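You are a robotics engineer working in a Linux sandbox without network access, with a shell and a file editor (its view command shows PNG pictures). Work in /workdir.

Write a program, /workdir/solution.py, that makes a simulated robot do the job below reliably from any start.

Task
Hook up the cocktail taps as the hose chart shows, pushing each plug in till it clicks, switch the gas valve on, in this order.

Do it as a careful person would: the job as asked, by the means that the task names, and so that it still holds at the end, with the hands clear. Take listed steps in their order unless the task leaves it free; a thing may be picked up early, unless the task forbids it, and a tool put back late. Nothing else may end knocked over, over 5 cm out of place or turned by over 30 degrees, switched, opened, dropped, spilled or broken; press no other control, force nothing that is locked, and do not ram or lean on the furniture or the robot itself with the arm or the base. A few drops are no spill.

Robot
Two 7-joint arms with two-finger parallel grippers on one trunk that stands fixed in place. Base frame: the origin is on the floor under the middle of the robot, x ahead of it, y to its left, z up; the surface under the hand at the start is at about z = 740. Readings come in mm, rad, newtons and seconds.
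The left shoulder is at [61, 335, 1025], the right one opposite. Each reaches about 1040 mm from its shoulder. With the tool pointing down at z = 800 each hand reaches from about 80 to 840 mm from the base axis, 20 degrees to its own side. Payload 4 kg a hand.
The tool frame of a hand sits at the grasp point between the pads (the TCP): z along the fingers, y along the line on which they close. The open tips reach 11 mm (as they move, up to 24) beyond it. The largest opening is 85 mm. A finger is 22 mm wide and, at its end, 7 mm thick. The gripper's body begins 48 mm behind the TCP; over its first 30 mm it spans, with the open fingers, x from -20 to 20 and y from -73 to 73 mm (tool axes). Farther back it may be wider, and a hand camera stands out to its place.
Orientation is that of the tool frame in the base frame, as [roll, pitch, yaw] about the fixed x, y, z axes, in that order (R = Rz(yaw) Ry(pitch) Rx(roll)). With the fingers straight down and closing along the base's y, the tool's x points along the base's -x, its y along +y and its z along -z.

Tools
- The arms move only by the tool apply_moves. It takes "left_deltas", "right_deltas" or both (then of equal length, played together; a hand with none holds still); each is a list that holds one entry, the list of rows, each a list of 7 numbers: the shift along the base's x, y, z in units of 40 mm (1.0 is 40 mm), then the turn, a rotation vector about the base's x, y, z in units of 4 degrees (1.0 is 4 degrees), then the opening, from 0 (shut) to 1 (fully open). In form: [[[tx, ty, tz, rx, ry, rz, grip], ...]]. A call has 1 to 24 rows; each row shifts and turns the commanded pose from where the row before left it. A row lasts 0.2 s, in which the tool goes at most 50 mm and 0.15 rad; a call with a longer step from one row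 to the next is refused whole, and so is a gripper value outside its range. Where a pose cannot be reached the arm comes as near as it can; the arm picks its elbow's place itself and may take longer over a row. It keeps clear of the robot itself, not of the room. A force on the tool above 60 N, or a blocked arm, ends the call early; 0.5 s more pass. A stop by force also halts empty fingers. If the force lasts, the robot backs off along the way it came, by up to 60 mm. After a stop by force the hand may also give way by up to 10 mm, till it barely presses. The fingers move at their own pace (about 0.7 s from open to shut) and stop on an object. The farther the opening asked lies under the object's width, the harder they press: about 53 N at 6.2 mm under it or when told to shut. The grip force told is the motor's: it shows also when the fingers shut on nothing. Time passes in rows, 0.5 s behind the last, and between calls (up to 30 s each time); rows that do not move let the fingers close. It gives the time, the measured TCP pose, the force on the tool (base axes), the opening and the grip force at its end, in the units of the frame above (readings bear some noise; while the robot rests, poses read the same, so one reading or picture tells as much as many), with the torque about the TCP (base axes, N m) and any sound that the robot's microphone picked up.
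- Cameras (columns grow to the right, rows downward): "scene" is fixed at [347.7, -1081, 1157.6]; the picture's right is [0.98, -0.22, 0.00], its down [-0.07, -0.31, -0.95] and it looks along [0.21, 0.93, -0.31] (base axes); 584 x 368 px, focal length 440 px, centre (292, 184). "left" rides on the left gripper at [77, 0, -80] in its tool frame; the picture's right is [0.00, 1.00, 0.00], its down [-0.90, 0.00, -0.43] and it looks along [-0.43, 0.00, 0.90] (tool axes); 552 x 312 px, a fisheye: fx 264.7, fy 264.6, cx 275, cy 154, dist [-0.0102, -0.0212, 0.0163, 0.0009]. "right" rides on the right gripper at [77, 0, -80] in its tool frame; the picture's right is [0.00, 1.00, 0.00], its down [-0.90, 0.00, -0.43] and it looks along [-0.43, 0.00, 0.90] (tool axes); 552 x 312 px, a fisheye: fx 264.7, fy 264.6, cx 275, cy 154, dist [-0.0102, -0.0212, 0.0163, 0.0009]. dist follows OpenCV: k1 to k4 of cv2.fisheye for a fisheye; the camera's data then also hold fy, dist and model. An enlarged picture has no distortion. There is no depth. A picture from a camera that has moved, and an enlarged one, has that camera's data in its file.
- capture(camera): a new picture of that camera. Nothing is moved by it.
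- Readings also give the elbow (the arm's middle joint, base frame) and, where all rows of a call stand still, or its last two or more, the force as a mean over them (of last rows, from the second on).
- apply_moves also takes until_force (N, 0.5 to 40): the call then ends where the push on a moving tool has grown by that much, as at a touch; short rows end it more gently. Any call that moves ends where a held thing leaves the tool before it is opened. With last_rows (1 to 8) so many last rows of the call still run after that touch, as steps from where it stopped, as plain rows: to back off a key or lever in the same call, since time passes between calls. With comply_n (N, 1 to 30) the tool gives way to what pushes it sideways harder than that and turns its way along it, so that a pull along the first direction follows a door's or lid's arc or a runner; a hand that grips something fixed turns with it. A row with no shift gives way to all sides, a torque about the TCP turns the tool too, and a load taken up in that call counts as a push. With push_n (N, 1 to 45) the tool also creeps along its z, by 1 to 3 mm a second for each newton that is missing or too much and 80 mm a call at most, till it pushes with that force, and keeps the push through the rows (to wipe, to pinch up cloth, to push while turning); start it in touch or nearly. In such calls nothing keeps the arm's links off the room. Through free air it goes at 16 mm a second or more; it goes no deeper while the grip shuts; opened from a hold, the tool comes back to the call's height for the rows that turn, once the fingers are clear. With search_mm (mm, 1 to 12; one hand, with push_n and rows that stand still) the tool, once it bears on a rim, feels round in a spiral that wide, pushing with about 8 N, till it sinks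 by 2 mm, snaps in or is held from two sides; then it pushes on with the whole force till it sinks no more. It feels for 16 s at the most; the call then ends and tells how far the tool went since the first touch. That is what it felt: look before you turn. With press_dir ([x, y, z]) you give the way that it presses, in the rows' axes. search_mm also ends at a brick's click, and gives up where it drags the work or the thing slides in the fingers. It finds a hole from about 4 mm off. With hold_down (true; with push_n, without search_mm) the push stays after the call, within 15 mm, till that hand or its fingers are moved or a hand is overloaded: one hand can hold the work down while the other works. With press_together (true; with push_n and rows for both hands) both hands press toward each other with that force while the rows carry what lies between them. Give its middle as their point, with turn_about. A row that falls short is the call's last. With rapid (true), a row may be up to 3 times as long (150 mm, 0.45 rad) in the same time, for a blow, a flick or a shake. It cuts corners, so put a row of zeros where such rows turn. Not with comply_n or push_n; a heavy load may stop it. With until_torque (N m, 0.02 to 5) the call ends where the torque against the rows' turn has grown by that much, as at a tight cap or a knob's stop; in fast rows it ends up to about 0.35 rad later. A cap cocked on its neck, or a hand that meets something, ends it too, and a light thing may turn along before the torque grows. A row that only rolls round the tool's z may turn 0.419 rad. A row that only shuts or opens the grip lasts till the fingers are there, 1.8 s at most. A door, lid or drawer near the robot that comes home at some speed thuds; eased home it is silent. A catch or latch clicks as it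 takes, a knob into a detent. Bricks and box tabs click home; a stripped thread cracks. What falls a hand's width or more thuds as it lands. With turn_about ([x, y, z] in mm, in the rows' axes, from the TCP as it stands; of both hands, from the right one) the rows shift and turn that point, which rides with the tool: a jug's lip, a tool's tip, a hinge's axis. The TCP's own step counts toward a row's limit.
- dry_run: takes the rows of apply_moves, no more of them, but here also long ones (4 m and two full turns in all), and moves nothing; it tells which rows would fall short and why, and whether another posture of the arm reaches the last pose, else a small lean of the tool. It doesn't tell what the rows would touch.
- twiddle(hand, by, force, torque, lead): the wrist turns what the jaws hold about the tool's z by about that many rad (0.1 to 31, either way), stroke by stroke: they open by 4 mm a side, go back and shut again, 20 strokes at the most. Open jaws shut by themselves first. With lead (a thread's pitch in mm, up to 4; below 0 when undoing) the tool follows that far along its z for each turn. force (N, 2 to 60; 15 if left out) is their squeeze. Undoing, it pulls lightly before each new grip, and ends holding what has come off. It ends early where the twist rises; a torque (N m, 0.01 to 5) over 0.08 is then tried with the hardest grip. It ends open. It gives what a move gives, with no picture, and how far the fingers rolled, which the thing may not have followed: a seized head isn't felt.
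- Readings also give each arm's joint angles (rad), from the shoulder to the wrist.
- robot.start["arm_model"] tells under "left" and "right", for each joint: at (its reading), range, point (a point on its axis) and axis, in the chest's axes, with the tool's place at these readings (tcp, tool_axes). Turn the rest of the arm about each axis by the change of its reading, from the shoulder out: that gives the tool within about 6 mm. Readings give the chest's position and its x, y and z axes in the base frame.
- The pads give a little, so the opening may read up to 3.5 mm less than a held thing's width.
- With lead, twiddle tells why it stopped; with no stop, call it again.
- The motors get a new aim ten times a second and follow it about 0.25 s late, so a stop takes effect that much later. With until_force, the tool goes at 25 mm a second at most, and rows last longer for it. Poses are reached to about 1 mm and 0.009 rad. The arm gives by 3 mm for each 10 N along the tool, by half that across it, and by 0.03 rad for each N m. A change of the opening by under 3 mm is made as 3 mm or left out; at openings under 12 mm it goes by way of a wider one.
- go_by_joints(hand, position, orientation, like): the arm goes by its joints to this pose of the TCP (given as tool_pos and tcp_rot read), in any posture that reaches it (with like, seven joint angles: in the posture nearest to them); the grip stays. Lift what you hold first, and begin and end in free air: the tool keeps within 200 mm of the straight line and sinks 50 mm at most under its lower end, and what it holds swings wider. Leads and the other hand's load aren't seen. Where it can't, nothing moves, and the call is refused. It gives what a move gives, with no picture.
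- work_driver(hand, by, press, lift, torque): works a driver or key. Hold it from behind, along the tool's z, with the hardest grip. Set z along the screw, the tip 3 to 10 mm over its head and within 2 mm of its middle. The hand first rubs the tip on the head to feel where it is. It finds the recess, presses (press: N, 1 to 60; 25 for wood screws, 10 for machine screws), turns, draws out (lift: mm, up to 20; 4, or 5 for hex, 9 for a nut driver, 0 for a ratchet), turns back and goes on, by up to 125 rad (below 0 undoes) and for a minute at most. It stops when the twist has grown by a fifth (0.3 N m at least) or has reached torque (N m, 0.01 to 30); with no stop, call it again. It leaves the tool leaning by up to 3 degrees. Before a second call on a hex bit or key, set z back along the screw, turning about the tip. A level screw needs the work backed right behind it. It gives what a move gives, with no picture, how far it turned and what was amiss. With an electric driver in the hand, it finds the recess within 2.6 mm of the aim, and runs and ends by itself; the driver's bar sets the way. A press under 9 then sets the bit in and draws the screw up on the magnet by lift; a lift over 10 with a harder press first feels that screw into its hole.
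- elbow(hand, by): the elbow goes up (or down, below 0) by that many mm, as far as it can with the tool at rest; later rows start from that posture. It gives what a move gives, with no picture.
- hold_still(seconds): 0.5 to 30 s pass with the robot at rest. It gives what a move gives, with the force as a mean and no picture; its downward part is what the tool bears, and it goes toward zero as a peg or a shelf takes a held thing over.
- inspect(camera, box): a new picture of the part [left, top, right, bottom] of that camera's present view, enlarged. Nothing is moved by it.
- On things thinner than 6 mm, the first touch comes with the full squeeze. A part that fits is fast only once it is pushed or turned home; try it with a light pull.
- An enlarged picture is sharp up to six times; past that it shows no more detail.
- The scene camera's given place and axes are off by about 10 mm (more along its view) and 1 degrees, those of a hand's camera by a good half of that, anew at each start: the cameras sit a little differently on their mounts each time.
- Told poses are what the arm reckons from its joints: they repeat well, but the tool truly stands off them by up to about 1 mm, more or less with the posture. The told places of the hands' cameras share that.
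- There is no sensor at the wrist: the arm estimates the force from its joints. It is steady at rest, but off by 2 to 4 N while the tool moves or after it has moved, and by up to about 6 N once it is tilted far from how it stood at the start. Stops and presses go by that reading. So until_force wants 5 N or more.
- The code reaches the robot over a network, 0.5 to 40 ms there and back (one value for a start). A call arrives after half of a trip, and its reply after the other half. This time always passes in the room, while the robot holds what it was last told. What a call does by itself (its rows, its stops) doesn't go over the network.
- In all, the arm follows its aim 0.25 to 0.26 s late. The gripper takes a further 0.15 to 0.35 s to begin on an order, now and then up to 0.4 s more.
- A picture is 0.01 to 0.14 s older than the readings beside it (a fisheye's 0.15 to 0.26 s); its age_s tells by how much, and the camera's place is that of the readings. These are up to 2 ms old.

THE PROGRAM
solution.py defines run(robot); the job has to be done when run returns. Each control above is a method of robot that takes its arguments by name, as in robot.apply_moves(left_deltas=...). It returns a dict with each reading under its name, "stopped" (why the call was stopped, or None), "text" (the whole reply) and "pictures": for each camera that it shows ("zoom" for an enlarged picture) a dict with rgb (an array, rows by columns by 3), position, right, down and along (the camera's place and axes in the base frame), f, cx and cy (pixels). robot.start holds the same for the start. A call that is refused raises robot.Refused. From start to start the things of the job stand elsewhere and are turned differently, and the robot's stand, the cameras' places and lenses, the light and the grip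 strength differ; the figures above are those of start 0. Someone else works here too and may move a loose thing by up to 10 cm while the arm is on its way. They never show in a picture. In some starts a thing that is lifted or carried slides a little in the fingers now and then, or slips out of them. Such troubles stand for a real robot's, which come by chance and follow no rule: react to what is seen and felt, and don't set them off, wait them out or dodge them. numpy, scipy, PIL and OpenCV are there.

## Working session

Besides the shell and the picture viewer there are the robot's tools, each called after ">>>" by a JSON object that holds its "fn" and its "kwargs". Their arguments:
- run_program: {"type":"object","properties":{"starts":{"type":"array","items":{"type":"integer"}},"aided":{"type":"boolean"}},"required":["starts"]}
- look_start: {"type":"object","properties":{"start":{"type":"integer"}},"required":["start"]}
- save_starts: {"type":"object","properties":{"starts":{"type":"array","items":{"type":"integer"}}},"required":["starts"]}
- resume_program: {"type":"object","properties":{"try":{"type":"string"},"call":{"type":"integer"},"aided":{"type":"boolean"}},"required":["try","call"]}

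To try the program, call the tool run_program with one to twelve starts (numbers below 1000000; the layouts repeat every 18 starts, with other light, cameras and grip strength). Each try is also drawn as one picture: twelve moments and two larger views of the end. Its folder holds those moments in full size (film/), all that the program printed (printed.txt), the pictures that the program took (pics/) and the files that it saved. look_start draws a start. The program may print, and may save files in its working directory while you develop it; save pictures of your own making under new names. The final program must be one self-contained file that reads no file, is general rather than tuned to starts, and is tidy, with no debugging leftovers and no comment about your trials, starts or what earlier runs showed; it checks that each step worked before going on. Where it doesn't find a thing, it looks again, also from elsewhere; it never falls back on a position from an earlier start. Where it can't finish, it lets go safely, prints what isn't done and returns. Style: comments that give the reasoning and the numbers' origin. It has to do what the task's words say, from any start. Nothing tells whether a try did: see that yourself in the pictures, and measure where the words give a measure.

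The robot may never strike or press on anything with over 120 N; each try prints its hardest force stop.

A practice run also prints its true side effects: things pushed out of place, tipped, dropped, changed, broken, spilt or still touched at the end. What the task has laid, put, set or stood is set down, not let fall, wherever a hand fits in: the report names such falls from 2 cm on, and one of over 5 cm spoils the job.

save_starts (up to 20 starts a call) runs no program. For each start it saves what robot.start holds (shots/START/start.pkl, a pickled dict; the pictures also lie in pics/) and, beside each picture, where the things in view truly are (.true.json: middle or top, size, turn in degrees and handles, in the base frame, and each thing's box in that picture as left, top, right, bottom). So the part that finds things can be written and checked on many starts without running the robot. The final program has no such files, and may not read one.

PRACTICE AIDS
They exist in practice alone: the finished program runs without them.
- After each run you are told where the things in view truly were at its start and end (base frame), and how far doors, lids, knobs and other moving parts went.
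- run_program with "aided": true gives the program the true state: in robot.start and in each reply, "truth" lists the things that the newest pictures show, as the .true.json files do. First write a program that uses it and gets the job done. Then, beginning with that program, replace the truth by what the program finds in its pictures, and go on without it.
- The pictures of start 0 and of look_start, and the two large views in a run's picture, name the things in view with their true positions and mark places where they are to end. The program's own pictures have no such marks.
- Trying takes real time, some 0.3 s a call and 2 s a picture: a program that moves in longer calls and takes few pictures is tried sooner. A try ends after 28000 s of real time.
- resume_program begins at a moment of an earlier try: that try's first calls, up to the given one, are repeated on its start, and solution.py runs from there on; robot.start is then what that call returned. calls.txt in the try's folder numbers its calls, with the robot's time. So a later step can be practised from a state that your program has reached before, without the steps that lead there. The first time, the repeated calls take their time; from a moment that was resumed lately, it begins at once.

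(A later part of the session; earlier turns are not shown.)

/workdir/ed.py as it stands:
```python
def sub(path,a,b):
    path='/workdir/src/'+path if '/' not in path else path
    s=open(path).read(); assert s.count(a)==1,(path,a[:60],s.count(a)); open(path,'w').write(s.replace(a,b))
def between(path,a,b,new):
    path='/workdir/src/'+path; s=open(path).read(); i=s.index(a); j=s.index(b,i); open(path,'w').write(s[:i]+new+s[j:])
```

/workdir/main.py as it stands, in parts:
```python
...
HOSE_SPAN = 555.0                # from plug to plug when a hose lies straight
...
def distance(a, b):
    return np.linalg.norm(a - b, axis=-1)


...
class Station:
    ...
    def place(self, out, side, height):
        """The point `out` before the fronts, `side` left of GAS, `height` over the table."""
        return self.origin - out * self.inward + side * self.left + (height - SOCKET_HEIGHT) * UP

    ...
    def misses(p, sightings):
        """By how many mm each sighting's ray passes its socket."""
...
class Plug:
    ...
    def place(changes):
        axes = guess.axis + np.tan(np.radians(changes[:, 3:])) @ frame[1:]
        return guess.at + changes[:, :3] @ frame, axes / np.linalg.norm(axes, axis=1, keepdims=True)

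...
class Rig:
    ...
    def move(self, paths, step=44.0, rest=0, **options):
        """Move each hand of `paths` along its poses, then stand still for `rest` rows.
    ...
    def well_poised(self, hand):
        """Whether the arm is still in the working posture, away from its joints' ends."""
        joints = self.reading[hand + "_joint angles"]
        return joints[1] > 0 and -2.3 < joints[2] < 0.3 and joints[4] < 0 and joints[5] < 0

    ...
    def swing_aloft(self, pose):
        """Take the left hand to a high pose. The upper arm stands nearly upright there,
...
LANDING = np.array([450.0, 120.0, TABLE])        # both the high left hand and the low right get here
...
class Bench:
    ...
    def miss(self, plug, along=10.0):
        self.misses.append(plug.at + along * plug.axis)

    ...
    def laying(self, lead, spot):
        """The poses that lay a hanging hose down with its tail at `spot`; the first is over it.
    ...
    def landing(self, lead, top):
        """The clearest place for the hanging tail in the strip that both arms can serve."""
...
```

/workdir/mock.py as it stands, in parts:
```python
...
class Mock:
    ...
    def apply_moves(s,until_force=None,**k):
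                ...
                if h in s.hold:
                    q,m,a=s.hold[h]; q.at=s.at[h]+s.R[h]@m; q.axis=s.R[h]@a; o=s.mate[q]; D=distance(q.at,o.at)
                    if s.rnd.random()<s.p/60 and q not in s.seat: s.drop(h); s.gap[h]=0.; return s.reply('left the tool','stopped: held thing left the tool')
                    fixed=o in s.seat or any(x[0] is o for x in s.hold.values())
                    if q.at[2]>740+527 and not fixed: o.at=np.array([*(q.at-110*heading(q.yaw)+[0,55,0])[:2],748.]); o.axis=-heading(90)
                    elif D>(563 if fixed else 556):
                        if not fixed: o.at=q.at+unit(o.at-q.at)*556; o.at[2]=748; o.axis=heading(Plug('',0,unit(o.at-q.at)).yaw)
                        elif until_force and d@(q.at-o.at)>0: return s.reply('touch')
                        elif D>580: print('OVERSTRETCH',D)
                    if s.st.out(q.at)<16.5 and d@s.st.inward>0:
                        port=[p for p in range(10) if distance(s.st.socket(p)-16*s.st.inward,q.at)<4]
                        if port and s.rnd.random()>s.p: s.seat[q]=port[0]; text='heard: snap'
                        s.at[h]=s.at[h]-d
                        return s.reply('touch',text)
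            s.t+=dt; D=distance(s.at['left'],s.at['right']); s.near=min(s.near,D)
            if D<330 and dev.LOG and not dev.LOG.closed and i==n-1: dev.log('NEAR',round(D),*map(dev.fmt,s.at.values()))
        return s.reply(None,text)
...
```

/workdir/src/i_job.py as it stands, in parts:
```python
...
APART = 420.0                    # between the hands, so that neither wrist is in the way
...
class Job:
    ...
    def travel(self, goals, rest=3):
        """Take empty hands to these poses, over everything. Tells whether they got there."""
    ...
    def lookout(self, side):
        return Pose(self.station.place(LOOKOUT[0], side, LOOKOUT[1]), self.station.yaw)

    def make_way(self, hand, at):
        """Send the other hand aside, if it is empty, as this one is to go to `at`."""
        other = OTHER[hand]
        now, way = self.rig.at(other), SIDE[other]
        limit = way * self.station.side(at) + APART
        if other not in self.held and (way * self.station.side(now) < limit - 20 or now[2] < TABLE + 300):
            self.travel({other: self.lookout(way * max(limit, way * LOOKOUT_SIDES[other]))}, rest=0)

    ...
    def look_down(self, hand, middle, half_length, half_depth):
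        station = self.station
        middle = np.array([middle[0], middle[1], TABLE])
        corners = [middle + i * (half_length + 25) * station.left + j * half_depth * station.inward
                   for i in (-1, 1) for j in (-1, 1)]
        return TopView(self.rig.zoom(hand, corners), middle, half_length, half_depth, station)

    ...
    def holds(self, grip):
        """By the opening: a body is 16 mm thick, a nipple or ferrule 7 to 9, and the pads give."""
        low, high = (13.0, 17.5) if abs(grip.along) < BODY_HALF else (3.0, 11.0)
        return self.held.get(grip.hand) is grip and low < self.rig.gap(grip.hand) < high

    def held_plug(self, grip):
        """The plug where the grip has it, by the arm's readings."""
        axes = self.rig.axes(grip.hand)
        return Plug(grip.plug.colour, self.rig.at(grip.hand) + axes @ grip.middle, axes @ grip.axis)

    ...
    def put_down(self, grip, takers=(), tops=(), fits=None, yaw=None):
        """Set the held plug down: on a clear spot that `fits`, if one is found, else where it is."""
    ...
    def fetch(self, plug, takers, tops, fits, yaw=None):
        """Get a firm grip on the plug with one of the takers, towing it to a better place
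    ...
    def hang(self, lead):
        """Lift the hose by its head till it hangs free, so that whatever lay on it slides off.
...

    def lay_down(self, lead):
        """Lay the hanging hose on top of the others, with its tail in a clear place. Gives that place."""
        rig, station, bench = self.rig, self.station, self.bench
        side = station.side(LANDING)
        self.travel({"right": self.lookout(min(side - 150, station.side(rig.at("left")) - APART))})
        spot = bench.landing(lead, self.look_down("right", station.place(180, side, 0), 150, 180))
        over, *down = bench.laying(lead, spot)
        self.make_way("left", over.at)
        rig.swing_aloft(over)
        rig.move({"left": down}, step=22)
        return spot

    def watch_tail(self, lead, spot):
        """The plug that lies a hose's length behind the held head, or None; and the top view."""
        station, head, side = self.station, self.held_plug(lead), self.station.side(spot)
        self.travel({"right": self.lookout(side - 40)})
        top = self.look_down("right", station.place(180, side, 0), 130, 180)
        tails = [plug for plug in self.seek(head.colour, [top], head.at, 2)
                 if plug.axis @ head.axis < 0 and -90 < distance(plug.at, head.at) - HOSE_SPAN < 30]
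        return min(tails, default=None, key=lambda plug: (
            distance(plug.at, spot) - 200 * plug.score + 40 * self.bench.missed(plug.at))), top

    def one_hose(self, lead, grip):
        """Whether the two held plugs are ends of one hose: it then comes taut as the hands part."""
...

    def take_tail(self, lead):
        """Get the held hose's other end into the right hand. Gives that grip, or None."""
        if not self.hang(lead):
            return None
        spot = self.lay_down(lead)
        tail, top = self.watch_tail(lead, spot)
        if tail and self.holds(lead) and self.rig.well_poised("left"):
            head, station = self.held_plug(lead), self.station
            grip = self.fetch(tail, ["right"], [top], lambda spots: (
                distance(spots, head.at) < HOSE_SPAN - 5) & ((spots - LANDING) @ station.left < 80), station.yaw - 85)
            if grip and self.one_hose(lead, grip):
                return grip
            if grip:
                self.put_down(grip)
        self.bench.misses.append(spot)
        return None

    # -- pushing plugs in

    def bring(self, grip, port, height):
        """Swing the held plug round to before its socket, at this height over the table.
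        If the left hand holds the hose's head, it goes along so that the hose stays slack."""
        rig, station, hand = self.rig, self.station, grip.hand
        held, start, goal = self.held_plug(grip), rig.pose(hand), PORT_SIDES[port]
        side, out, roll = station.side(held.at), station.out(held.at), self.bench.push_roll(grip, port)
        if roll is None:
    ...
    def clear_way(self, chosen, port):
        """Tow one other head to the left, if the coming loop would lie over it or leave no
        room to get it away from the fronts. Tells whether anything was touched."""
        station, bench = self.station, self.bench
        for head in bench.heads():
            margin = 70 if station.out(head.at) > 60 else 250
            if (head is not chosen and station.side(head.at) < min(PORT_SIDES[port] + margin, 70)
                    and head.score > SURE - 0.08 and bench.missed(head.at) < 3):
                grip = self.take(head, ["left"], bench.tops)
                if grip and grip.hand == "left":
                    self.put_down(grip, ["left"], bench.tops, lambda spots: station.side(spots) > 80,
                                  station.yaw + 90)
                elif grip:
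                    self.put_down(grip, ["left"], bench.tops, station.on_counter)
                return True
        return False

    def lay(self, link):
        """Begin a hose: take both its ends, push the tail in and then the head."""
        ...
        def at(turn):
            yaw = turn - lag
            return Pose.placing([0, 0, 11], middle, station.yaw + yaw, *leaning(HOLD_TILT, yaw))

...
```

```bash
cd /workdir && cat > e1.py <<'E'
from ed import *
between('i_job.py','    def lay_down(self, lead):','    def watch_tail(','''    def lay_down(self, lead):
        """Lay the hanging hose on top of the others, with its tail in a clear place.
        Gives that place, or None if the hand didn't get down with it in good order."""
        rig, station, bench = self.rig, self.station, self.bench
        side = station.side(LANDING)
        self.travel({"right": self.lookout(min(side - 150, station.side(rig.at("left")) - APART))})
        spot = bench.landing(lead, self.look_down("right", station.place(180, side, 0), 150, 180))
        over, *down = bench.laying(lead, spot)
        self.make_way("left", over.at)
        rig.swing_aloft(over)
        rig.move({"left": down}, step=22)
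        if self.holds(lead) and rig.well_poised("left") and distance(rig.at("left"), down[-1].at) < 40:
            return spot
        bench.misses.append(spot)
        return None

''')
between('i_job.py','    def take_tail(self, lead):','    # -- pushing plugs in','''    def take_tail(self, lead):
        """Get the held hose's other end into the right hand. Gives that grip, or None."""
        spot = self.lay_down(lead) if self.hang(lead) else None
        if spot is None:
            return None
        station, head = self.station, self.held_plug(lead)

        def fits(spots):
            return (distance(spots, head.at) < HOSE_SPAN - 5) & ((spots - LANDING) @ station.left < 80)

        tail, top = self.watch_tail(lead, spot)
        grip = tail and self.fetch(tail, ["right"], [top], fits, station.yaw - 85)
        if grip and self.one_hose(lead, grip):
            return grip
        if grip:
            self.put_down(grip)
        self.bench.misses.append(spot)
        return None

''')
sub('i_job.py','''                    self.put_down(grip, ["left"], bench.tops, station.on_counter)
                return True
''','''                    self.put_down(grip, ["left"], bench.tops, station.on_counter)
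                if grip and station.side(head.at) < 70:
                    bench.miss(head)
                return True
''')
E
python3 e1.py; ./build.sh; (./py mock.py "range(18)" 0.08 200 2>&1 | grep -v "^All" | cut -c1-80 | tr '\n' ';' & ./py mock.py "range(18)" 0.08 100 2>&1 | grep -v "^All" | cut -c1-80 | tr '\n' ';' > /tmp/m2; wait; echo; cat /tmp/m2)
```

```text
0 ok 836 near 416;1 ok 948 near 418;2 ok 965 near 405;3 ok 841 near 414;4 ok 688 near 414;Stopped: the hose from GAS A to SOUR GAS can't be hooked up;Not done: plug into GAS A, plug into SOUR GAS, gas valve on;5 FAIL 810 near 417;6 ok 790 near 418;7 ok 853 near 417;8 ok 795 near 418;9 ok 1586 near 414;10 ok 746 near 417;11 ok 861 near 414;12 ok 700 near 414;13 ok 729 near 418;Stopped: the hose from GAS A to SOUR GAS can't be hooked up;Not done: plug into GAS A, plug into SOUR GAS, gas valve on;14 FAIL 1796 near 417;15 ok 692 near 414;16 ok 1377 near 418;17 ok 607 near 418;
0 ok 721 near 414;1 ok 699 near 414;2 ok 718 near 405;3 ok 759 near 414;4 ok 1113 near 414;5 ok 736 near 418;6 ok 798 near 418;OVERSTRETCH 585.864129109965;OVERSTRETCH 584.6757543953553;OVERSTRETCH 584.0649088738149;OVERSTRETCH 584.0950417336016;OVERSTRETCH 584.8410192332424;OVERSTRETCH 584.1117511039971;OVERSTRETCH 584.1295556447883;OVERSTRETCH 584.9301990646215;OVERSTRETCH 584.1388685730285;OVERSTRETCH 584.1484552558346;OVERSTRETCH 584.976424976065;OVERSTRETCH 584.1533512510031;OVERSTRETCH 585.864129109965;OVERSTRETCH 584.6757543953553;OVERSTRETCH 584.0649088738149;OVERSTRETCH 584.0950417336016;OVERSTRETCH 584.8410192332424;OVERSTRETCH 584.1117511039971;OVERSTRETCH 584.1295556447883;OVERSTRETCH 584.9301990646215;OVERSTRETCH 584.1388685730285;OVERSTRETCH 584.1484552558346;OVERSTRETCH 584.976424976065;OVERSTRETCH 584.1533512510031;OVERSTRETCH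 584.1583156797288;OVERSTRETCH 584.9999468186111;OVERSTRETCH 584.1608235561315;OVERSTRETCH 584.1633485402673;OVERSTRETCH 585.0118099472675;OVERSTRETCH 584.1646174476659;OVERSTRETCH 584.1658906319144;OVERSTRETCH 585.017767061632;OVERSTRETCH 584.1665288278488;OVERSTRETCH 584.167168092985;OVERSTRETCH 585.0207520060958;OVERSTRETCH 584.1674881265028;OVERSTRETCH 584.1678084273198;OVERSTRETCH 585.0222460751196;OVERSTRETCH 584.1679686779654;OVERSTRETCH 584.1681289954356;OVERSTRETCH 585.022993508826;OVERSTRETCH 584.4131868839926;OVERSTRETCH 597.2669647322659;OVERSTRETCH 596.1013228977887;OVERSTRETCH 595.5021974438832;OVERSTRETCH 595.5317515972542;OVERSTRETCH 596.263420947901;OVERSTRETCH 595.5481400865036;OVERSTRETCH 595.5656027344878;OVERSTRETCH 596.3508926466815;OVERSTRETCH 595.5747368387059;OVERSTRETCH 595.5841394467232;OVERSTRETCH 596.3962333553875;OVERSTRETCH 595.5889414356967;OVERSTRETCH 595.593810545823;OVERSTRETCH 596.4193048187607;OVERSTRETCH 595.5962702708049;OVERSTRETCH 595.598746775456;OVERSTRETCH 596.430940814185;OVERSTRETCH 595.599991320092;OVERSTRETCH 595.6012400595669;OVERSTRETCH 596.4367838761236;OVERSTRETCH 595.6018660023605;OVERSTRETCH 595.6024929938538;OVERSTRETCH 596.4397116729349;OVERSTRETCH 595.602806882862;OVERSTRETCH 595.6031210340437;OVERSTRETCH 596.4411771377742;OVERSTRETCH 595.6032782079496;OVERSTRETCH 595.6034354473989;OVERSTRETCH 596.441910261799;OVERSTRETCH 595.8384999446905;OVERSTRETCH 601.9170175547023;OVERSTRETCH 600.7603981804624;OVERSTRETCH 600.1659237427161;OVERSTRETCH 600.1952482500571;OVERSTRETCH 600.9212394498531;OVERSTRETCH 600.2115094047662;OVERSTRETCH 600.2288363798825;OVERSTRETCH 601.0080332424416;OVERSTRETCH 600.2378995214711;OVERSTRETCH 600.2472290831068;OVERSTRETCH 601.0530226377268;OVERSTRETCH 600.251993767574;OVERSTRETCH 600.2568250523668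;OVERSTRETCH 601.0759153567441;OVERSTRETCH 600.2592656693837;OVERSTRETCH 600.2617229358772;OVERSTRETCH 601.08746120839;OVERSTRETCH 600.2629578126138;OVERSTRETCH 600.2641968516427;OVERSTRETCH 601.0932590055787;OVERSTRETCH 600.2648179320089;OVERSTRETCH 600.2654400529384;OVERSTRETCH 601.0961641218048;OVERSTRETCH 600.2657515036134;OVERSTRETCH 600.2660632144281;OVERSTRETCH 601.0976182342996;OVERSTRETCH 600.2662191673876;OVERSTRETCH 600.266375185382;OVERSTRETCH 601.098345679139;OVERSTRETCH 600.5050680270018;Stopped: the hose from SOUR OUT to CHILLER IN can't be hooked up;Not done: plug into GAS A, plug into GAS B, plug into SOUR GAS, plug into SOUR O;7 FAIL 1294 near 403;8 ok 702 near 414;9 ok 952 near 414;10 ok 824 near 414;11 ok 667 near 418;12 ok 870 near 418;13 ok 778 near 347;14 ok 663 near 413;15 ok 882 near 414;16 ok 757 near 418;17 ok 727 near 418;
```

```bash
cd /workdir && sed -i "s/elif D>580: print('OVERSTRETCH',D)/elif D>580: s.over=True/" mock.py; for l in 5 14; do ./py mock.py "[$l]" 0.08 200 >/dev/null; echo == $l; python3 lg.py /tmp/mk/log.txt | sed -n '/hook_up (0 2/,$p' | sed -E 's/sw y[-0-9]+ r[-0-9]+ \[[^]]*\] \| //g; s/ s0\.6[0-9]//g' | cut -c1-450 | head -5; done
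```

```text
== 5
633 hook_up (0 2 red)
636 survey v89 <r 71,-450 y-96> <r 44,100 y85> | 645 cl [L a2 o23 firm r-10 c15] T 15.5 | 678 H | 689 695 ! stopped: held thing L the tool | 696 lay_down v91 None (100.5,295.6,198.0) [0,1,-1,1,-2,-1,0] | 698 put_down <r 100,296 y75>
701 survey v95 <r 169,-119> | 711 cl [L a-6 o23 firm r0 c7] T 15.5 | 755 ! stopped: held thing L the tool | 756 hang False (106.9,270.9,100.0) g0.0 [0,1,-1,1,-2,-1,0] | 758 put_down <r 107,271 y112>
788 survey v100 | 788 choose None
790 survey v104 | 790 choose None
== 14
692 hook_up (0 2 red)
696 survey v88 <r 198,79 y101> <r 141,211 y99> | 707 cl [L firm r0 c1] T 15.5 | 742 hang False (145.7,290.0,466.1) g15.5 [0,1,-1,1,-2,-1,0] | 780 hang False (140.8,290.0,466.1) g15.5 [0,1,-1,1,-2,-1,0] | 818 hang False (136.0,290.0,466.1) g15.5 [0,1,-1,1,-2,-1,0] | 845 put_down <r 90,195>
849 survey v94 <r 90,195> | 858 cl [L firm r0 c1] T 15.5 | 889 hang False (135.2,290.0,466.1) g15.5 [0,1,-1,1,-2,-1,0] | 992 put_down <r 140,195>
996 survey v99 <r 141,211 y99> | 1006 cl [L firm r0 c1] T 15.5 | 1036 hang False (136.1,290.0,485.7) g15.5 [0,1,-1,1,-2,-1,0] | 1076 hang False (135.5,290.0,485.7) g15.5 [0,1,-1,1,-2,-1,0] | 1143 put_down <r 140,195>
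1147 survey v104 <r 142,179 y81> <r 141,211 y99> | 1156 cl [L firm r0 c1] T 15.5 | 1187 hang False (137.0,290.0,466.1) g15.5 [0,1,-1,1,-2,-1,0] | 1225 hang False (135.2,290.0,466.1) g15.5 [0,1,-1,1,-2,-1,0] | 1290 put_down <r 90,195>
```

>>> {"fn": "run_program", "kwargs": {"starts": [1800,37,5403,58,90005,26,369,18010,47,120,540015,107], "aided": true}}

```text
start 1800: the program ran to its end; ended at 754 s after 376 calls; force stops 0; side effects: none; picture: runs/026_start1800/film.png
truly, at the start (base frame, mm): red hose middle [481.0, -24.0, 744.0]; red plug middle [451.0, 252.0, 748.0], turned 5.0 degrees; red plug middle [510.0, -300.0, 748.0], turned 6.0 degrees; red hose middle [425.0, -66.0, 744.0]; red plug middle [390.0, 209.0, 748.0], turned 5.0 degrees; red plug middle [497.0, -333.0, 748.0], turned -159.0 degrees; white hose middle [531.0, -102.0, 744.0]; white plug middle [476.0, 170.0, 748.0], turned 11.0 degrees; white plug middle [585.0, -374.0, 748.0], turned 3.0 degrees; white hose middle [434.0, -263.0, 745.0]; white plug middle [447.0, 13.0, 748.0], turned -11.0 degrees; white plug middle [455.0, -539.0, 748.0], turned -171.0 degrees; white hose middle [361.0, -153.0, 744.0]; white plug middle [358.0, 125.0, 748.0], turned 0.0 degrees; white plug middle [364.0, -430.0, 748.0], turned -16.0 degrees; gas valve middle [656.0, 190.0, 876.0], turned to 0.0 degrees (shut 0.0, open 90.0)
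truly, at the end (base frame, mm): red hose middle [468.0, 137.0, 768.0]; red plug middle [607.0, 220.0, 795.0], turned 90.0 degrees; red plug middle [607.0, 50.0, 795.0], turned 91.0 degrees; red hose middle [479.0, 23.0, 767.0]; red plug middle [607.0, 160.0, 795.0], turned 89.0 degrees; red plug middle [607.0, -120.0, 795.0], turned 91.0 degrees; white hose middle [479.0, -150.0, 766.0]; white plug middle [607.0, -10.0, 795.0], turned 89.0 degrees; white plug middle [607.0, -290.0, 795.0], turned 91.0 degrees; white hose middle [464.0, -403.0, 772.0]; white plug middle [607.0, -349.0, 795.0], turned -92.0 degrees; white plug middle [608.0, -460.0, 795.0], turned -91.0 degrees; white hose middle [490.0, -352.0, 767.0]; white plug middle [607.0, -180.0, 795.0], turned -89.0 degrees; white plug middle [608.0, -520.0, 795.0], turned 94.0 degrees; gas valve middle [656.0, 190.0, 876.0], turned to 90.0 degrees (shut 0.0, open 90.0)
truly, parts that move: gas valve turns from 0 (shut) to 90 (open) degrees: 0 at the start, 0 to 90 on the way, 90 at the end
All hoses are in and the gas is on.
seated [0, 1, 2, 3, 4, 5, 6, 7, 8, 9] real 2576

start 37: the program ran to its end; ended at 929 s after 444 calls; force stops 0; side effects: none; picture: runs/026_start37/film.png
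truly, at the start (base frame, mm): red hose middle [558.0, -121.0, 744.0]; red plug middle [540.0, 155.0, 748.0], turned 3.0 degrees; red plug middle [575.0, -398.0, 748.0], turned 3.0 degrees; red hose middle [435.0, -79.0, 744.0]; red plug middle [435.0, 198.0, 748.0], turned 4.0 degrees; red plug middle [444.0, -357.0, 748.0], turned 4.0 degrees; white hose middle [479.0, 37.0, 746.0]; white plug middle [508.0, 313.0, 748.0], turned 175.0 degrees; white plug middle [407.0, -227.0, 748.0], turned -43.0 degrees; white hose middle [465.0, -154.0, 744.0]; white plug middle [459.0, 123.0, 748.0], turned 0.0 degrees; white plug middle [464.0, -430.0, 748.0], turned -5.0 degrees; white hose middle [342.0, -12.0, 744.0]; white plug middle [357.0, 265.0, 748.0], turned -3.0 degrees; white plug middle [327.0, -290.0, 748.0], turned -24.0 degrees; gas valve middle [656.0, 240.0, 876.0], turned to 0.0 degrees (shut 0.0, open 90.0)
truly, at the end (base frame, mm): red hose middle [468.0, 187.0, 768.0]; red plug middle [607.0, 270.0, 795.0], turned -92.0 degrees; red plug middle [607.0, 100.0, 795.0], turned 90.0 degrees; red hose middle [479.0, 74.0, 767.0]; red plug middle [607.0, 210.0, 795.0], turned 85.0 degrees; red plug middle [607.0, -70.0, 795.0], turned 93.0 degrees; white hose middle [466.0, -347.0, 769.0]; white plug middle [607.0, -299.0, 795.0], turned -94.0 degrees; white plug middle [608.0, -410.0, 795.0], turned 91.0 degrees; white hose middle [479.0, -100.0, 766.0]; white plug middle [607.0, 40.0, 795.0], turned 88.0 degrees; white plug middle [608.0, -240.0, 795.0], turned 91.0 degrees; white hose middle [489.0, -300.0, 768.0]; white plug middle [607.0, -130.0, 795.0], turned -88.0 degrees; white plug middle [608.0, -469.0, 795.0], turned -93.0 degrees; gas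 valve middle [656.0, 240.0, 876.0], turned to 90.0 degrees (shut 0.0, open 90.0)
truly, parts that move: gas valve turns from 0 (shut) to 90 (open) degrees: 0 at the start, 0 to 90 on the way, 90 at the end
All hoses are in and the gas is on.
seated [0, 1, 2, 3, 4, 5, 6, 7, 8, 9] real 3214

start 5403: the program ran to its end; ended at 827 s after 420 calls; force stops 0; side effects: none; picture: runs/026_start5403/film.png
truly, at the start (base frame, mm): red hose middle [512.0, 61.0, 745.0]; red plug middle [479.0, 337.0, 748.0], turned 2.0 degrees; red plug middle [564.0, -211.0, 753.0], turned 173.0 degrees; red hose middle [562.0, -166.0, 744.0]; red plug middle [582.0, 111.0, 748.0], turned -5.0 degrees; red plug middle [543.0, -443.0, 748.0], turned -5.0 degrees; white hose middle [531.0, -71.0, 745.0]; white plug middle [577.0, 203.0, 748.0], turned 170.0 degrees; white plug middle [490.0, -346.0, 748.0], turned -10.0 degrees; white hose middle [423.0, -251.0, 744.0]; white plug middle [414.0, 25.0, 748.0], turned -7.0 degrees; white plug middle [460.0, -526.0, 748.0], turned -170.0 degrees; white hose middle [372.0, 15.0, 744.0]; white plug middle [411.0, 289.0, 748.0], turned -8.0 degrees; white plug middle [338.0, -261.0, 748.0], turned -9.0 degrees; gas valve middle [656.0, 240.0, 876.0], turned to 0.0 degrees (shut 0.0, open 90.0)
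truly, at the end (base frame, mm): red hose middle [478.0, 72.0, 768.0]; red plug middle [607.0, 210.0, 795.0], turned -80.0 degrees; red plug middle [607.0, -70.0, 795.0], turned 95.0 degrees; red hose middle [468.0, 188.0, 768.0]; red plug middle [607.0, 270.0, 795.0], turned 151.0 degrees; red plug middle [607.0, 100.0, 795.0], turned 91.0 degrees; white hose middle [478.0, -100.0, 767.0]; white plug middle [607.0, 40.0, 795.0], turned -84.0 degrees; white plug middle [608.0, -240.0, 795.0], turned 93.0 degrees; white hose middle [464.0, -352.0, 771.0]; white plug middle [607.0, -300.0, 795.0], turned -92.0 degrees; white plug middle [607.0, -410.0, 795.0], turned 90.0 degrees; white hose middle [491.0, -301.0, 767.0]; white plug middle [607.0, -130.0, 795.0], turned -77.0 degrees; white plug middle [608.0, -470.0, 795.0], turned 93.0 degrees; gas valve middle [656.0, 240.0, 876.0], turned to 90.0 degrees (shut 0.0, open 90.0)
truly, parts that move: gas valve turns from 0 (shut) to 90 (open) degrees: 0 at the start, 0 to 90 on the way, 90 at the end
All hoses are in and the gas is on.
seated [0, 1, 2, 3, 4, 5, 6, 7, 8, 9] real 2687

start 58: the program ran to its end; ended at 813 s after 403 calls; force stops 0; side effects: none; picture: runs/026_start58/film.png
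truly, at the start (base frame, mm): red hose middle [574.0, -73.0, 745.0]; red plug middle [479.0, 183.0, 748.0], turned 29.0 degrees; red plug middle [609.0, -346.0, 748.0], turned -178.0 degrees; red hose middle [537.0, -218.0, 746.0]; red plug middle [477.0, 52.0, 748.0], turned 139.0 degrees; red plug middle [578.0, -493.0, 749.0], turned -133.0 degrees; white hose middle [605.0, 32.0, 745.0]; white plug middle [642.0, 304.0, 748.0], turned -10.0 degrees; white plug middle [635.0, -238.0, 749.0], turned -9.0 degrees; white hose middle [495.0, -118.0, 744.0]; white plug middle [469.0, 158.0, 748.0], turned 7.0 degrees; white plug middle [523.0, -394.0, 748.0], turned -171.0 degrees; white hose middle [418.0, -52.0, 744.0]; white plug middle [424.0, 225.0, 748.0], turned -1.0 degrees; white plug middle [412.0, -330.0, 748.0], turned -22.0 degrees; gas valve middle [706.0, 240.0, 876.0], turned to 0.0 degrees (shut 0.0, open 90.0)
truly, at the end (base frame, mm): red hose middle [517.0, 185.0, 769.0]; red plug middle [657.0, 270.0, 795.0], turned -92.0 degrees; red plug middle [657.0, 100.0, 795.0], turned 90.0 degrees; red hose middle [529.0, 71.0, 770.0]; red plug middle [657.0, 210.0, 795.0], turned 91.0 degrees; red plug middle [657.0, -70.0, 795.0], turned 89.0 degrees; white hose middle [529.0, -100.0, 767.0]; white plug middle [657.0, 40.0, 795.0], turned 86.0 degrees; white plug middle [657.0, -240.0, 795.0], turned 91.0 degrees; white hose middle [514.0, -353.0, 774.0]; white plug middle [657.0, -299.0, 795.0], turned -91.0 degrees; white plug middle [658.0, -410.0, 795.0], turned 91.0 degrees; white hose middle [540.0, -301.0, 768.0]; white plug middle [657.0, -130.0, 795.0], turned -89.0 degrees; white plug middle [658.0, -470.0, 795.0], turned -96.0 degrees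; gas valve middle [706.0, 240.0, 876.0], turned to 90.0 degrees (shut 0.0, open 90.0)
truly, parts that move: gas valve turns from 0 (shut) to 90 (open) degrees: 0 at the start, 0 to 90 on the way, 90 at the end
All hoses are in and the gas is on.
seated [0, 1, 2, 3, 4, 5, 6, 7, 8, 9] real 2676

start 90005: the program ran to its end; ended at 722 s after 383 calls; force stops 0; side effects: dr plug0a on the floor; dr plug0b on the floor; picture: runs/026_start90005/film.png
truly, at the start (base frame, mm): red hose middle [464.0, 15.0, 744.0]; red plug middle [477.0, 292.0, 748.0], turned -5.0 degrees; red plug middle [449.0, -262.0, 748.0], turned -6.0 degrees; red hose middle [391.0, -246.0, 744.0]; red plug middle [352.0, 28.0, 748.0], turned 5.0 degrees; red plug middle [440.0, -519.0, 748.0], turned 6.0 degrees; white hose middle [388.0, -97.0, 747.0]; white plug middle [501.0, 152.0, 747.0], turned -13.0 degrees; white plug middle [222.0, -318.0, 748.0], turned 142.0 degrees; white hose middle [383.0, -210.0, 748.0]; white plug middle [304.0, 53.0, 747.0], turned 22.0 degrees; white plug middle [395.0, -484.0, 748.0], turned 176.0 degrees; white hose middle [251.0, -174.0, 744.0]; white plug middle [264.0, 103.0, 748.0], turned -3.0 degrees; white plug middle [236.0, -451.0, 748.0], turned -180.0 degrees; gas valve middle [556.0, 190.0, 876.0], turned to 0.0 degrees (shut 0.0, open 90.0)
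truly, at the end (base frame, mm): red hose middle [360.0, 426.0, 148.0]; red plug middle [367.0, 248.0, 24.0], turned 107.0 degrees; red plug middle [391.0, 578.0, 27.0], turned 48.0 degrees; red hose middle [377.0, 19.0, 769.0]; red plug middle [506.0, 160.0, 795.0], turned -105.0 degrees; red plug middle [507.0, -120.0, 795.0], turned 94.0 degrees; white hose middle [378.0, -149.0, 769.0]; white plug middle [507.0, -10.0, 795.0], turned -90.0 degrees; white plug middle [507.0, -290.0, 795.0], turned -91.0 degrees; white hose middle [364.0, -403.0, 771.0]; white plug middle [507.0, -350.0, 795.0], turned -91.0 degrees; white plug middle [507.0, -460.0, 795.0], turned -90.0 degrees; white hose middle [391.0, -351.0, 767.0]; white plug middle [507.0, -180.0, 795.0], turned -166.0 degrees; white plug middle [507.0, -520.0, 795.0], turned 92.0 degrees; gas valve middle [556.0, 190.0, 876.0], turned to 0.0 degrees (shut 0.0, open 90.0)
truly, parts that move: gas valve turns from 0 (shut) to 90 (open) degrees: 0 at the start, 0 to 0 on the way, 0 at the end
Stopped: the hose from GAS A to SOUR GAS can't be hooked up
Not done: plug into GAS A, plug into SOUR GAS, gas valve on
seated [1, 3, 4, 5, 6, 7, 8, 9] real 2600

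start 26: the program ran to its end; ended at 894 s after 449 calls; force stops 0; side effects: none; picture: runs/026_start26/film.png
truly, at the start (base frame, mm): red hose middle [514.0, 153.0, 744.0]; red plug middle [517.0, 431.0, 748.0], turned -1.0 degrees; red plug middle [512.0, -124.0, 748.0], turned -1.0 degrees; red hose middle [562.0, 64.0, 744.0]; red plug middle [578.0, 341.0, 748.0], turned -4.0 degrees; red plug middle [545.0, -213.0, 748.0], turned -4.0 degrees; white hose middle [474.0, -1.0, 744.0]; white plug middle [469.0, 276.0, 748.0], turned 1.0 degrees; white plug middle [479.0, -279.0, 748.0], turned -18.0 degrees; white hose middle [404.0, -27.0, 744.0]; white plug middle [403.0, 251.0, 748.0], turned 0.0 degrees; white plug middle [404.0, -304.0, 748.0], turned -20.0 degrees; white hose middle [356.0, 51.0, 744.0]; white plug middle [381.0, 327.0, 748.0], turned -5.0 degrees; white plug middle [330.0, -226.0, 748.0], turned -26.0 degrees; gas valve middle [656.0, 340.0, 876.0], turned to 0.0 degrees (shut 0.0, open 90.0)
truly, at the end (base frame, mm): red hose middle [468.0, 289.0, 768.0]; red plug middle [607.0, 370.0, 795.0], turned 95.0 degrees; red plug middle [607.0, 200.0, 795.0], turned 92.0 degrees; red hose middle [478.0, 172.0, 768.0]; red plug middle [607.0, 310.0, 795.0], turned -90.0 degrees; red plug middle [607.0, 30.0, 795.0], turned -91.0 degrees; white hose middle [478.0, 0.0, 767.0]; white plug middle [607.0, 140.0, 795.0], turned -85.0 degrees; white plug middle [607.0, -140.0, 795.0], turned 94.0 degrees; white hose middle [490.0, -200.0, 768.0]; white plug middle [607.0, -30.0, 795.0], turned -90.0 degrees; white plug middle [608.0, -370.0, 795.0], turned -92.0 degrees; white hose middle [465.0, -251.0,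 770.0]; white plug middle [607.0, -200.0, 795.0], turned -93.0 degrees; white plug middle [608.0, -310.0, 795.0], turned -91.0 degrees; gas valve middle [656.0, 340.0, 876.0], turned to 90.0 degrees (shut 0.0, open 90.0)
truly, parts that move: gas valve turns from 0 (shut) to 90 (open) degrees: 0 at the start, 0 to 90 on the way, 90 at the end
All hoses are in and the gas is on.
seated [0, 1, 2, 3, 4, 5, 6, 7, 8, 9] real 2918

start 369: the program ran to its end; ended at 962 s after 511 calls; force stops 0; side effects: none; picture: runs/026_start369/film.png
truly, at the start (base frame, mm): red hose middle [507.0, -46.0, 744.0]; red plug middle [479.0, 230.0, 748.0], turned 5.0 degrees; red plug middle [534.0, -322.0, 748.0], turned 5.0 degrees; red hose middle [440.0, -89.0, 744.0]; red plug middle [394.0, 184.0, 748.0], turned 7.0 degrees; red plug middle [491.0, -361.0, 748.0], turned 8.0 degrees; white hose middle [452.0, 116.0, 745.0]; white plug middle [455.0, 393.0, 748.0], turned 179.0 degrees; white plug middle [432.0, -160.0, 748.0], turned -24.0 degrees; white hose middle [335.0, -139.0, 744.0]; white plug middle [332.0, 137.0, 748.0], turned -9.0 degrees; white plug middle [355.0, -415.0, 748.0], turned 0.0 degrees; white hose middle [343.0, 43.0, 746.0]; white plug middle [394.0, 316.0, 748.0], turned 170.0 degrees; white plug middle [289.0, -229.0, 748.0], turned -26.0 degrees; gas valve middle [606.0, 340.0, 876.0], turned to 0.0 degrees (shut 0.0, open 90.0)
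truly, at the end (base frame, mm): red hose middle [418.0, 288.0, 768.0]; red plug middle [557.0, 370.0, 795.0], turned -86.0 degrees; red plug middle [557.0, 200.0, 795.0], turned 90.0 degrees; red hose middle [428.0, 172.0, 768.0]; red plug middle [557.0, 310.0, 795.0], turned -55.0 degrees; red plug middle [557.0, 30.0, 795.0], turned 93.0 degrees; white hose middle [415.0, -252.0, 768.0]; white plug middle [557.0, -200.0, 795.0], turned 80.0 degrees; white plug middle [556.0, -310.0, 795.0], turned 92.0 degrees; white hose middle [434.0, -6.0, 768.0]; white plug middle [557.0, 140.0, 795.0], turned 91.0 degrees; white plug middle [557.0, -140.0, 795.0], turned 91.0 degrees; white hose middle [439.0, -201.0, 766.0]; white plug middle [557.0, -30.0, 795.0], turned 69.0 degrees; white plug middle [556.0, -370.0, 795.0], turned 91.0 degrees; gas valve middle [606.0, 340.0, 876.0], turned to 90.0 degrees (shut 0.0, open 90.0)
truly, parts that move: gas valve turns from 0 (shut) to 90 (open) degrees: 0 at the start, 0 to 90 on the way, 90 at the end
All hoses are in and the gas is on.
seated [0, 1, 2, 3, 4, 5, 6, 7, 8, 9] real 3428

start 18010: the program ran to its end; ended at 836 s after 411 calls; force stops 0; side effects: none; picture: runs/026_start18010/film.png
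truly, at the start (base frame, mm): red hose middle [568.0, -66.0, 744.0]; red plug middle [590.0, 211.0, 748.0], turned -5.0 degrees; red plug middle [545.0, -342.0, 748.0], turned -5.0 degrees; red hose middle [419.0, -127.0, 744.0]; red plug middle [404.0, 150.0, 748.0], turned 2.0 degrees; red plug middle [433.0, -404.0, 748.0], turned 2.0 degrees; white hose middle [514.0, -106.0, 744.0]; white plug middle [545.0, 169.0, 748.0], turned -7.0 degrees; white plug middle [483.0, -382.0, 748.0], turned -27.0 degrees; white hose middle [379.0, -232.0, 744.0]; white plug middle [376.0, 46.0, 748.0], turned 0.0 degrees; white plug middle [382.0, -509.0, 748.0], turned -19.0 degrees; white hose middle [341.0, -115.0, 744.0]; white plug middle [350.0, 163.0, 748.0], turned -2.0 degrees; white plug middle [331.0, -392.0, 748.0], turned -22.0 degrees; gas valve middle [656.0, 190.0, 876.0], turned to 0.0 degrees (shut 0.0, open 90.0)
truly, at the end (base frame, mm): red hose middle [468.0, 138.0, 768.0]; red plug middle [607.0, 220.0, 795.0], turned -172.0 degrees; red plug middle [607.0, 50.0, 795.0], turned 91.0 degrees; red hose middle [479.0, 23.0, 768.0]; red plug middle [607.0, 160.0, 795.0], turned -75.0 degrees; red plug middle [607.0, -120.0, 795.0], turned 97.0 degrees; white hose middle [478.0, -150.0, 766.0]; white plug middle [607.0, -10.0, 795.0], turned -45.0 degrees; white plug middle [607.0, -290.0, 795.0], turned 99.0 degrees; white hose middle [490.0, -351.0, 767.0]; white plug middle [608.0, -180.0, 795.0], turned -89.0 degrees; white plug middle [608.0, -520.0, 795.0], turned 96.0 degrees; white hose middle [465.0, -401.0, 770.0]; white plug middle [608.0, -350.0, 795.0], turned -89.0 degrees; white plug middle [608.0, -460.0, 795.0], turned 97.0 degrees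; gas valve middle [656.0, 190.0, 876.0], turned to 90.0 degrees (shut 0.0, open 90.0)
truly, parts that move: gas valve turns from 0 (shut) to 90 (open) degrees: 0 at the start, 0 to 90 on the way, 90 at the end
All hoses are in and the gas is on.
seated [0, 1, 2, 3, 4, 5, 6, 7, 8, 9] real 2659

start 47: the program ran to its end; ended at 826 s after 400 calls; force stops 0; side effects: none; picture: runs/026_start47/film.png
truly, at the start (base frame, mm): red hose middle [437.0, -52.0, 744.0]; red plug middle [448.0, 225.0, 748.0], turned -3.0 degrees; red plug middle [426.0, -329.0, 748.0], turned -3.0 degrees; red hose middle [343.0, -65.0, 744.0]; red plug middle [349.0, 213.0, 748.0], turned -2.0 degrees; red plug middle [336.0, -342.0, 748.0], turned -2.0 degrees; white hose middle [492.0, -96.0, 744.0]; white plug middle [488.0, 182.0, 748.0], turned 1.0 degrees; white plug middle [495.0, -373.0, 748.0], turned -20.0 degrees; white hose middle [290.0, -125.0, 744.0]; white plug middle [290.0, 153.0, 748.0], turned 0.0 degrees; white plug middle [289.0, -402.0, 748.0], turned -21.0 degrees; white hose middle [246.0, -110.0, 744.0]; white plug middle [256.0, 167.0, 748.0], turned -2.0 degrees; white plug middle [234.0, -388.0, 748.0], turned -23.0 degrees; gas valve middle [556.0, 240.0, 876.0], turned to 0.0 degrees (shut 0.0, open 90.0)
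truly, at the end (base frame, mm): red hose middle [368.0, 189.0, 768.0]; red plug middle [507.0, 270.0, 795.0], turned -124.0 degrees; red plug middle [507.0, 100.0, 795.0], turned 91.0 degrees; red hose middle [378.0, 73.0, 768.0]; red plug middle [507.0, 210.0, 795.0], turned -85.0 degrees; red plug middle [507.0, -70.0, 795.0], turned 104.0 degrees; white hose middle [378.0, -99.0, 767.0]; white plug middle [507.0, 40.0, 795.0], turned 45.0 degrees; white plug middle [507.0, -240.0, 795.0], turned -108.0 degrees; white hose middle [365.0, -349.0, 769.0]; white plug middle [508.0, -300.0, 795.0], turned -92.0 degrees; white plug middle [508.0, -410.0, 795.0], turned 96.0 degrees; white hose middle [390.0, -301.0, 767.0]; white plug middle [506.0, -130.0, 795.0], turned 38.0 degrees; white plug middle [508.0, -470.0, 795.0], turned 95.0 degrees; gas valve middle [556.0, 240.0, 876.0], turned to 90.0 degrees (shut 0.0, open 90.0)
truly, parts that move: gas valve turns from 0 (shut) to 90 (open) degrees: 0 at the start, 0 to 90 on the way, 90 at the end
All hoses are in and the gas is on.
seated [0, 1, 2, 3, 4, 5, 6, 7, 8, 9] real 2794

start 120: the program ran to its end; ended at 812 s after 400 calls; force stops 0; side effects: none; picture: runs/026_start120/film.png
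truly, at the start (base frame, mm): red hose middle [432.0, -20.0, 744.0]; red plug middle [415.0, 255.0, 748.0], turned 5.0 degrees; red plug middle [388.0, -289.0, 748.0], turned -23.0 degrees; red hose middle [492.0, -264.0, 746.0]; red plug middle [520.0, 12.0, 748.0], turned -179.0 degrees; red plug middle [456.0, -539.0, 747.0], turned -6.0 degrees; white hose middle [481.0, -97.0, 745.0]; white plug middle [451.0, 178.0, 748.0], turned -177.0 degrees; white plug middle [528.0, -371.0, 748.0], turned 10.0 degrees; white hose middle [335.0, -254.0, 744.0]; white plug middle [285.0, 18.0, 748.0], turned 14.0 degrees; white plug middle [353.0, -531.0, 748.0], turned -1.0 degrees; white hose middle [341.0, -180.0, 746.0]; white plug middle [373.0, 95.0, 748.0], turned -2.0 degrees; white plug middle [282.0, -452.0, 748.0], turned 167.0 degrees; gas valve middle [606.0, 190.0, 876.0], turned to 0.0 degrees (shut 0.0, open 90.0)
truly, at the end (base frame, mm): red hose middle [428.0, 23.0, 768.0]; red plug middle [557.0, 160.0, 795.0], turned -89.0 degrees; red plug middle [557.0, -120.0, 795.0], turned -91.0 degrees; red hose middle [418.0, 139.0, 768.0]; red plug middle [557.0, 220.0, 795.0], turned -91.0 degrees; red plug middle [557.0, 50.0, 795.0], turned -91.0 degrees; white hose middle [429.0, -150.0, 767.0]; white plug middle [557.0, -10.0, 795.0], turned 89.0 degrees; white plug middle [557.0, -290.0, 795.0], turned 91.0 degrees; white hose middle [440.0, -350.0, 768.0]; white plug middle [557.0, -180.0, 795.0], turned -90.0 degrees; white plug middle [558.0, -520.0, 795.0], turned -93.0 degrees; white hose middle [414.0, -404.0, 772.0]; white plug middle [558.0, -350.0, 795.0], turned -90.0 degrees; white plug middle [558.0, -460.0, 795.0], turned -92.0 degrees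; gas valve middle [606.0, 190.0, 876.0], turned to 90.0 degrees (shut 0.0, open 90.0)
truly, parts that move: gas valve turns from 0 (shut) to 90 (open) degrees: 0 at the start, 0 to 90 on the way, 90 at the end
All hoses are in and the gas is on.
seated [0, 1, 2, 3, 4, 5, 6, 7, 8, 9] real 2790

start 540015: the program ran to its end; ended at 1124 s after 530 calls; force stops 0; side effects: none; picture: runs/026_start540015/film.png
truly, at the start (base frame, mm): red hose middle [475.0, -47.0, 744.0]; red plug middle [477.0, 230.0, 748.0], turned -1.0 degrees; red plug middle [473.0, -325.0, 748.0], turned -1.0 degrees; red hose middle [319.0, 7.0, 746.0]; red plug middle [284.0, 281.0, 748.0], turned -180.0 degrees; red plug middle [394.0, -259.0, 749.0], turned -6.0 degrees; white hose middle [375.0, 44.0, 744.0]; white plug middle [383.0, 321.0, 748.0], turned -2.0 degrees; white plug middle [366.0, -234.0, 748.0], turned 1.0 degrees; white hose middle [299.0, -181.0, 746.0]; white plug middle [335.0, 92.0, 748.0], turned -31.0 degrees; white plug middle [309.0, -457.0, 748.0], turned -175.0 degrees; white hose middle [238.0, -63.0, 744.0]; white plug middle [230.0, 215.0, 748.0], turned 1.0 degrees; white plug middle [245.0, -340.0, 748.0], turned -14.0 degrees; gas valve middle [556.0, 290.0, 876.0], turned to 0.0 degrees (shut 0.0, open 90.0)
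truly, at the end (base frame, mm): red hose middle [368.0, 236.0, 768.0]; red plug middle [507.0, 320.0, 795.0], turned -107.0 degrees; red plug middle [507.0, 150.0, 795.0], turned 91.0 degrees; red hose middle [378.0, 120.0, 771.0]; red plug middle [507.0, 260.0, 795.0], turned 91.0 degrees; red plug middle [507.0, -20.0, 795.0], turned 89.0 degrees; white hose middle [365.0, -302.0, 769.0]; white plug middle [507.0, -250.0, 795.0], turned -95.0 degrees; white plug middle [508.0, -360.0, 795.0], turned 98.0 degrees; white hose middle [391.0, -251.0, 766.0]; white plug middle [507.0, -80.0, 795.0], turned 91.0 degrees; white plug middle [507.0, -420.0, 795.0], turned 90.0 degrees; white hose middle [378.0, -47.0, 767.0]; white plug middle [507.0, 90.0, 795.0], turned -80.0 degrees; white plug middle [507.0, -189.0, 795.0], turned -106.0 degrees; gas valve middle [556.0, 290.0, 876.0], turned to 90.0 degrees (shut 0.0, open 90.0)
truly, parts that move: gas valve turns from 0 (shut) to 90 (open) degrees: 0 at the start, 0 to 90 on the way, 90 at the end
All hoses are in and the gas is on.
seated [0, 1, 2, 3, 4, 5, 6, 7, 8, 9] real 4052

start 107: the program ran to its end; ended at 826 s after 407 calls; force stops 0; side effects: none; picture: runs/026_start107/film.png
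truly, at the start (base frame, mm): red hose middle [609.0, -120.0, 744.0]; red plug middle [614.0, 158.0, 748.0], turned 2.0 degrees; red plug middle [599.0, -398.0, 748.0], turned -2.0 degrees; red hose middle [482.0, -127.0, 744.0]; red plug middle [479.0, 150.0, 748.0], turned 0.0 degrees; red plug middle [486.0, -405.0, 748.0], turned 0.0 degrees; white hose middle [572.0, -22.0, 744.0]; white plug middle [540.0, 254.0, 748.0], turned 8.0 degrees; white plug middle [612.0, -297.0, 748.0], turned -117.0 degrees; white hose middle [445.0, -154.0, 744.0]; white plug middle [447.0, 123.0, 748.0], turned -1.0 degrees; white plug middle [441.0, -432.0, 748.0], turned -20.0 degrees; white hose middle [407.0, -77.0, 744.0]; white plug middle [410.0, 201.0, 748.0], turned -1.0 degrees; white plug middle [403.0, -354.0, 748.0], turned -20.0 degrees; gas valve middle [706.0, 240.0, 876.0], turned to 0.0 degrees (shut 0.0, open 90.0)
truly, at the end (base frame, mm): red hose middle [518.0, 188.0, 768.0]; red plug middle [657.0, 270.0, 795.0], turned -113.0 degrees; red plug middle [657.0, 100.0, 795.0], turned 90.0 degrees; red hose middle [528.0, 72.0, 768.0]; red plug middle [657.0, 210.0, 795.0], turned -70.0 degrees; red plug middle [657.0, -70.0, 795.0], turned 95.0 degrees; white hose middle [528.0, -99.0, 768.0]; white plug middle [657.0, 40.0, 795.0], turned -88.0 degrees; white plug middle [658.0, -240.0, 795.0], turned -92.0 degrees; white hose middle [514.0, -352.0, 770.0]; white plug middle [657.0, -300.0, 795.0], turned -92.0 degrees; white plug middle [657.0, -410.0, 795.0], turned -93.0 degrees; white hose middle [540.0, -301.0, 767.0]; white plug middle [657.0, -130.0, 795.0], turned -88.0 degrees; white plug middle [658.0, -469.0, 795.0], turned -112.0 degrees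; gas valve middle [706.0, 240.0, 876.0], turned to 90.0 degrees (shut 0.0, open 90.0)
truly, parts that move: gas valve turns from 0 (shut) to 90 (open) degrees: 0 at the start, 0 to 90 on the way, 90 at the end
All hoses are in and the gas is on.
seated [0, 1, 2, 3, 4, 5, 6, 7, 8, 9] real 2801
```

```bash
cd /workdir; cat > lgs.sh <<'E'
#!/bin/bash
# short log: ./lgs.sh run t0 t1
python3 lg.py "$@" | grep -v "^[0-9]* hook_up" | sed -E 's/[0-9]+ sw y[-0-9]+ r[-0-9]+ \[[^]]*\] \| //g; s/[0-9]+ H \| //g; s/(lay_down v[0-9]+) \(([0-9]+)\.[0-9],(-?[0-9]+)\.[0-9],[78]\.[0-9]\) \([^)]*\) \[[^]]*\]/\1 \2,\3/g'
E
chmod +x lgs.sh; ./lgs.sh 026_start90005 380 720 | cut -c1-900 | head -8
```

```text
382 survey v41 <r 127,-453 y-83> <r 72,-449 y-96> <r 169,91> <r 44,97 y86> <w 297,-500 y-136> <w 15,-38 y64> | 389 rake L <w 13,-37 y69> | 405 poise L
421 survey v46 <r 169,91> <r 71,-444 y-91> <r 85,98 y76> <r 128,-454 y-83> <w 304,-507 y-136> <w 93,-28 y84> | 437 cl [L firm r0 c26] T 14.9 | 465 poise R | 486 lay_down v48 121,-93 | 492 wt v49 <w 95,-96 y-89> | 503 cl [R firm r0 c2] T 15.1 | 504 ! heard: thud, thud, thud r11 (L hand): TOUCH | 528 Pr22 | 548 Pl17
553 survey v57 <r 170,91 y89> <r 127,-452 y-82 s0.56> | 565 cl [L firm r0 c1] T 16.1 | 613 lay_down v59 137,-93 | 618 wt v60 <r 115,-98 y-91> | 630 cl [R firm r0 c2] T 16.1 | 653 Pr22
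675 survey v67 | 675 choose None
678 survey v71 | 678 choose None
682 survey v75 | 682 choose None
685 survey v79 | 685 choose None
688 survey v83 | 688 choose None
```

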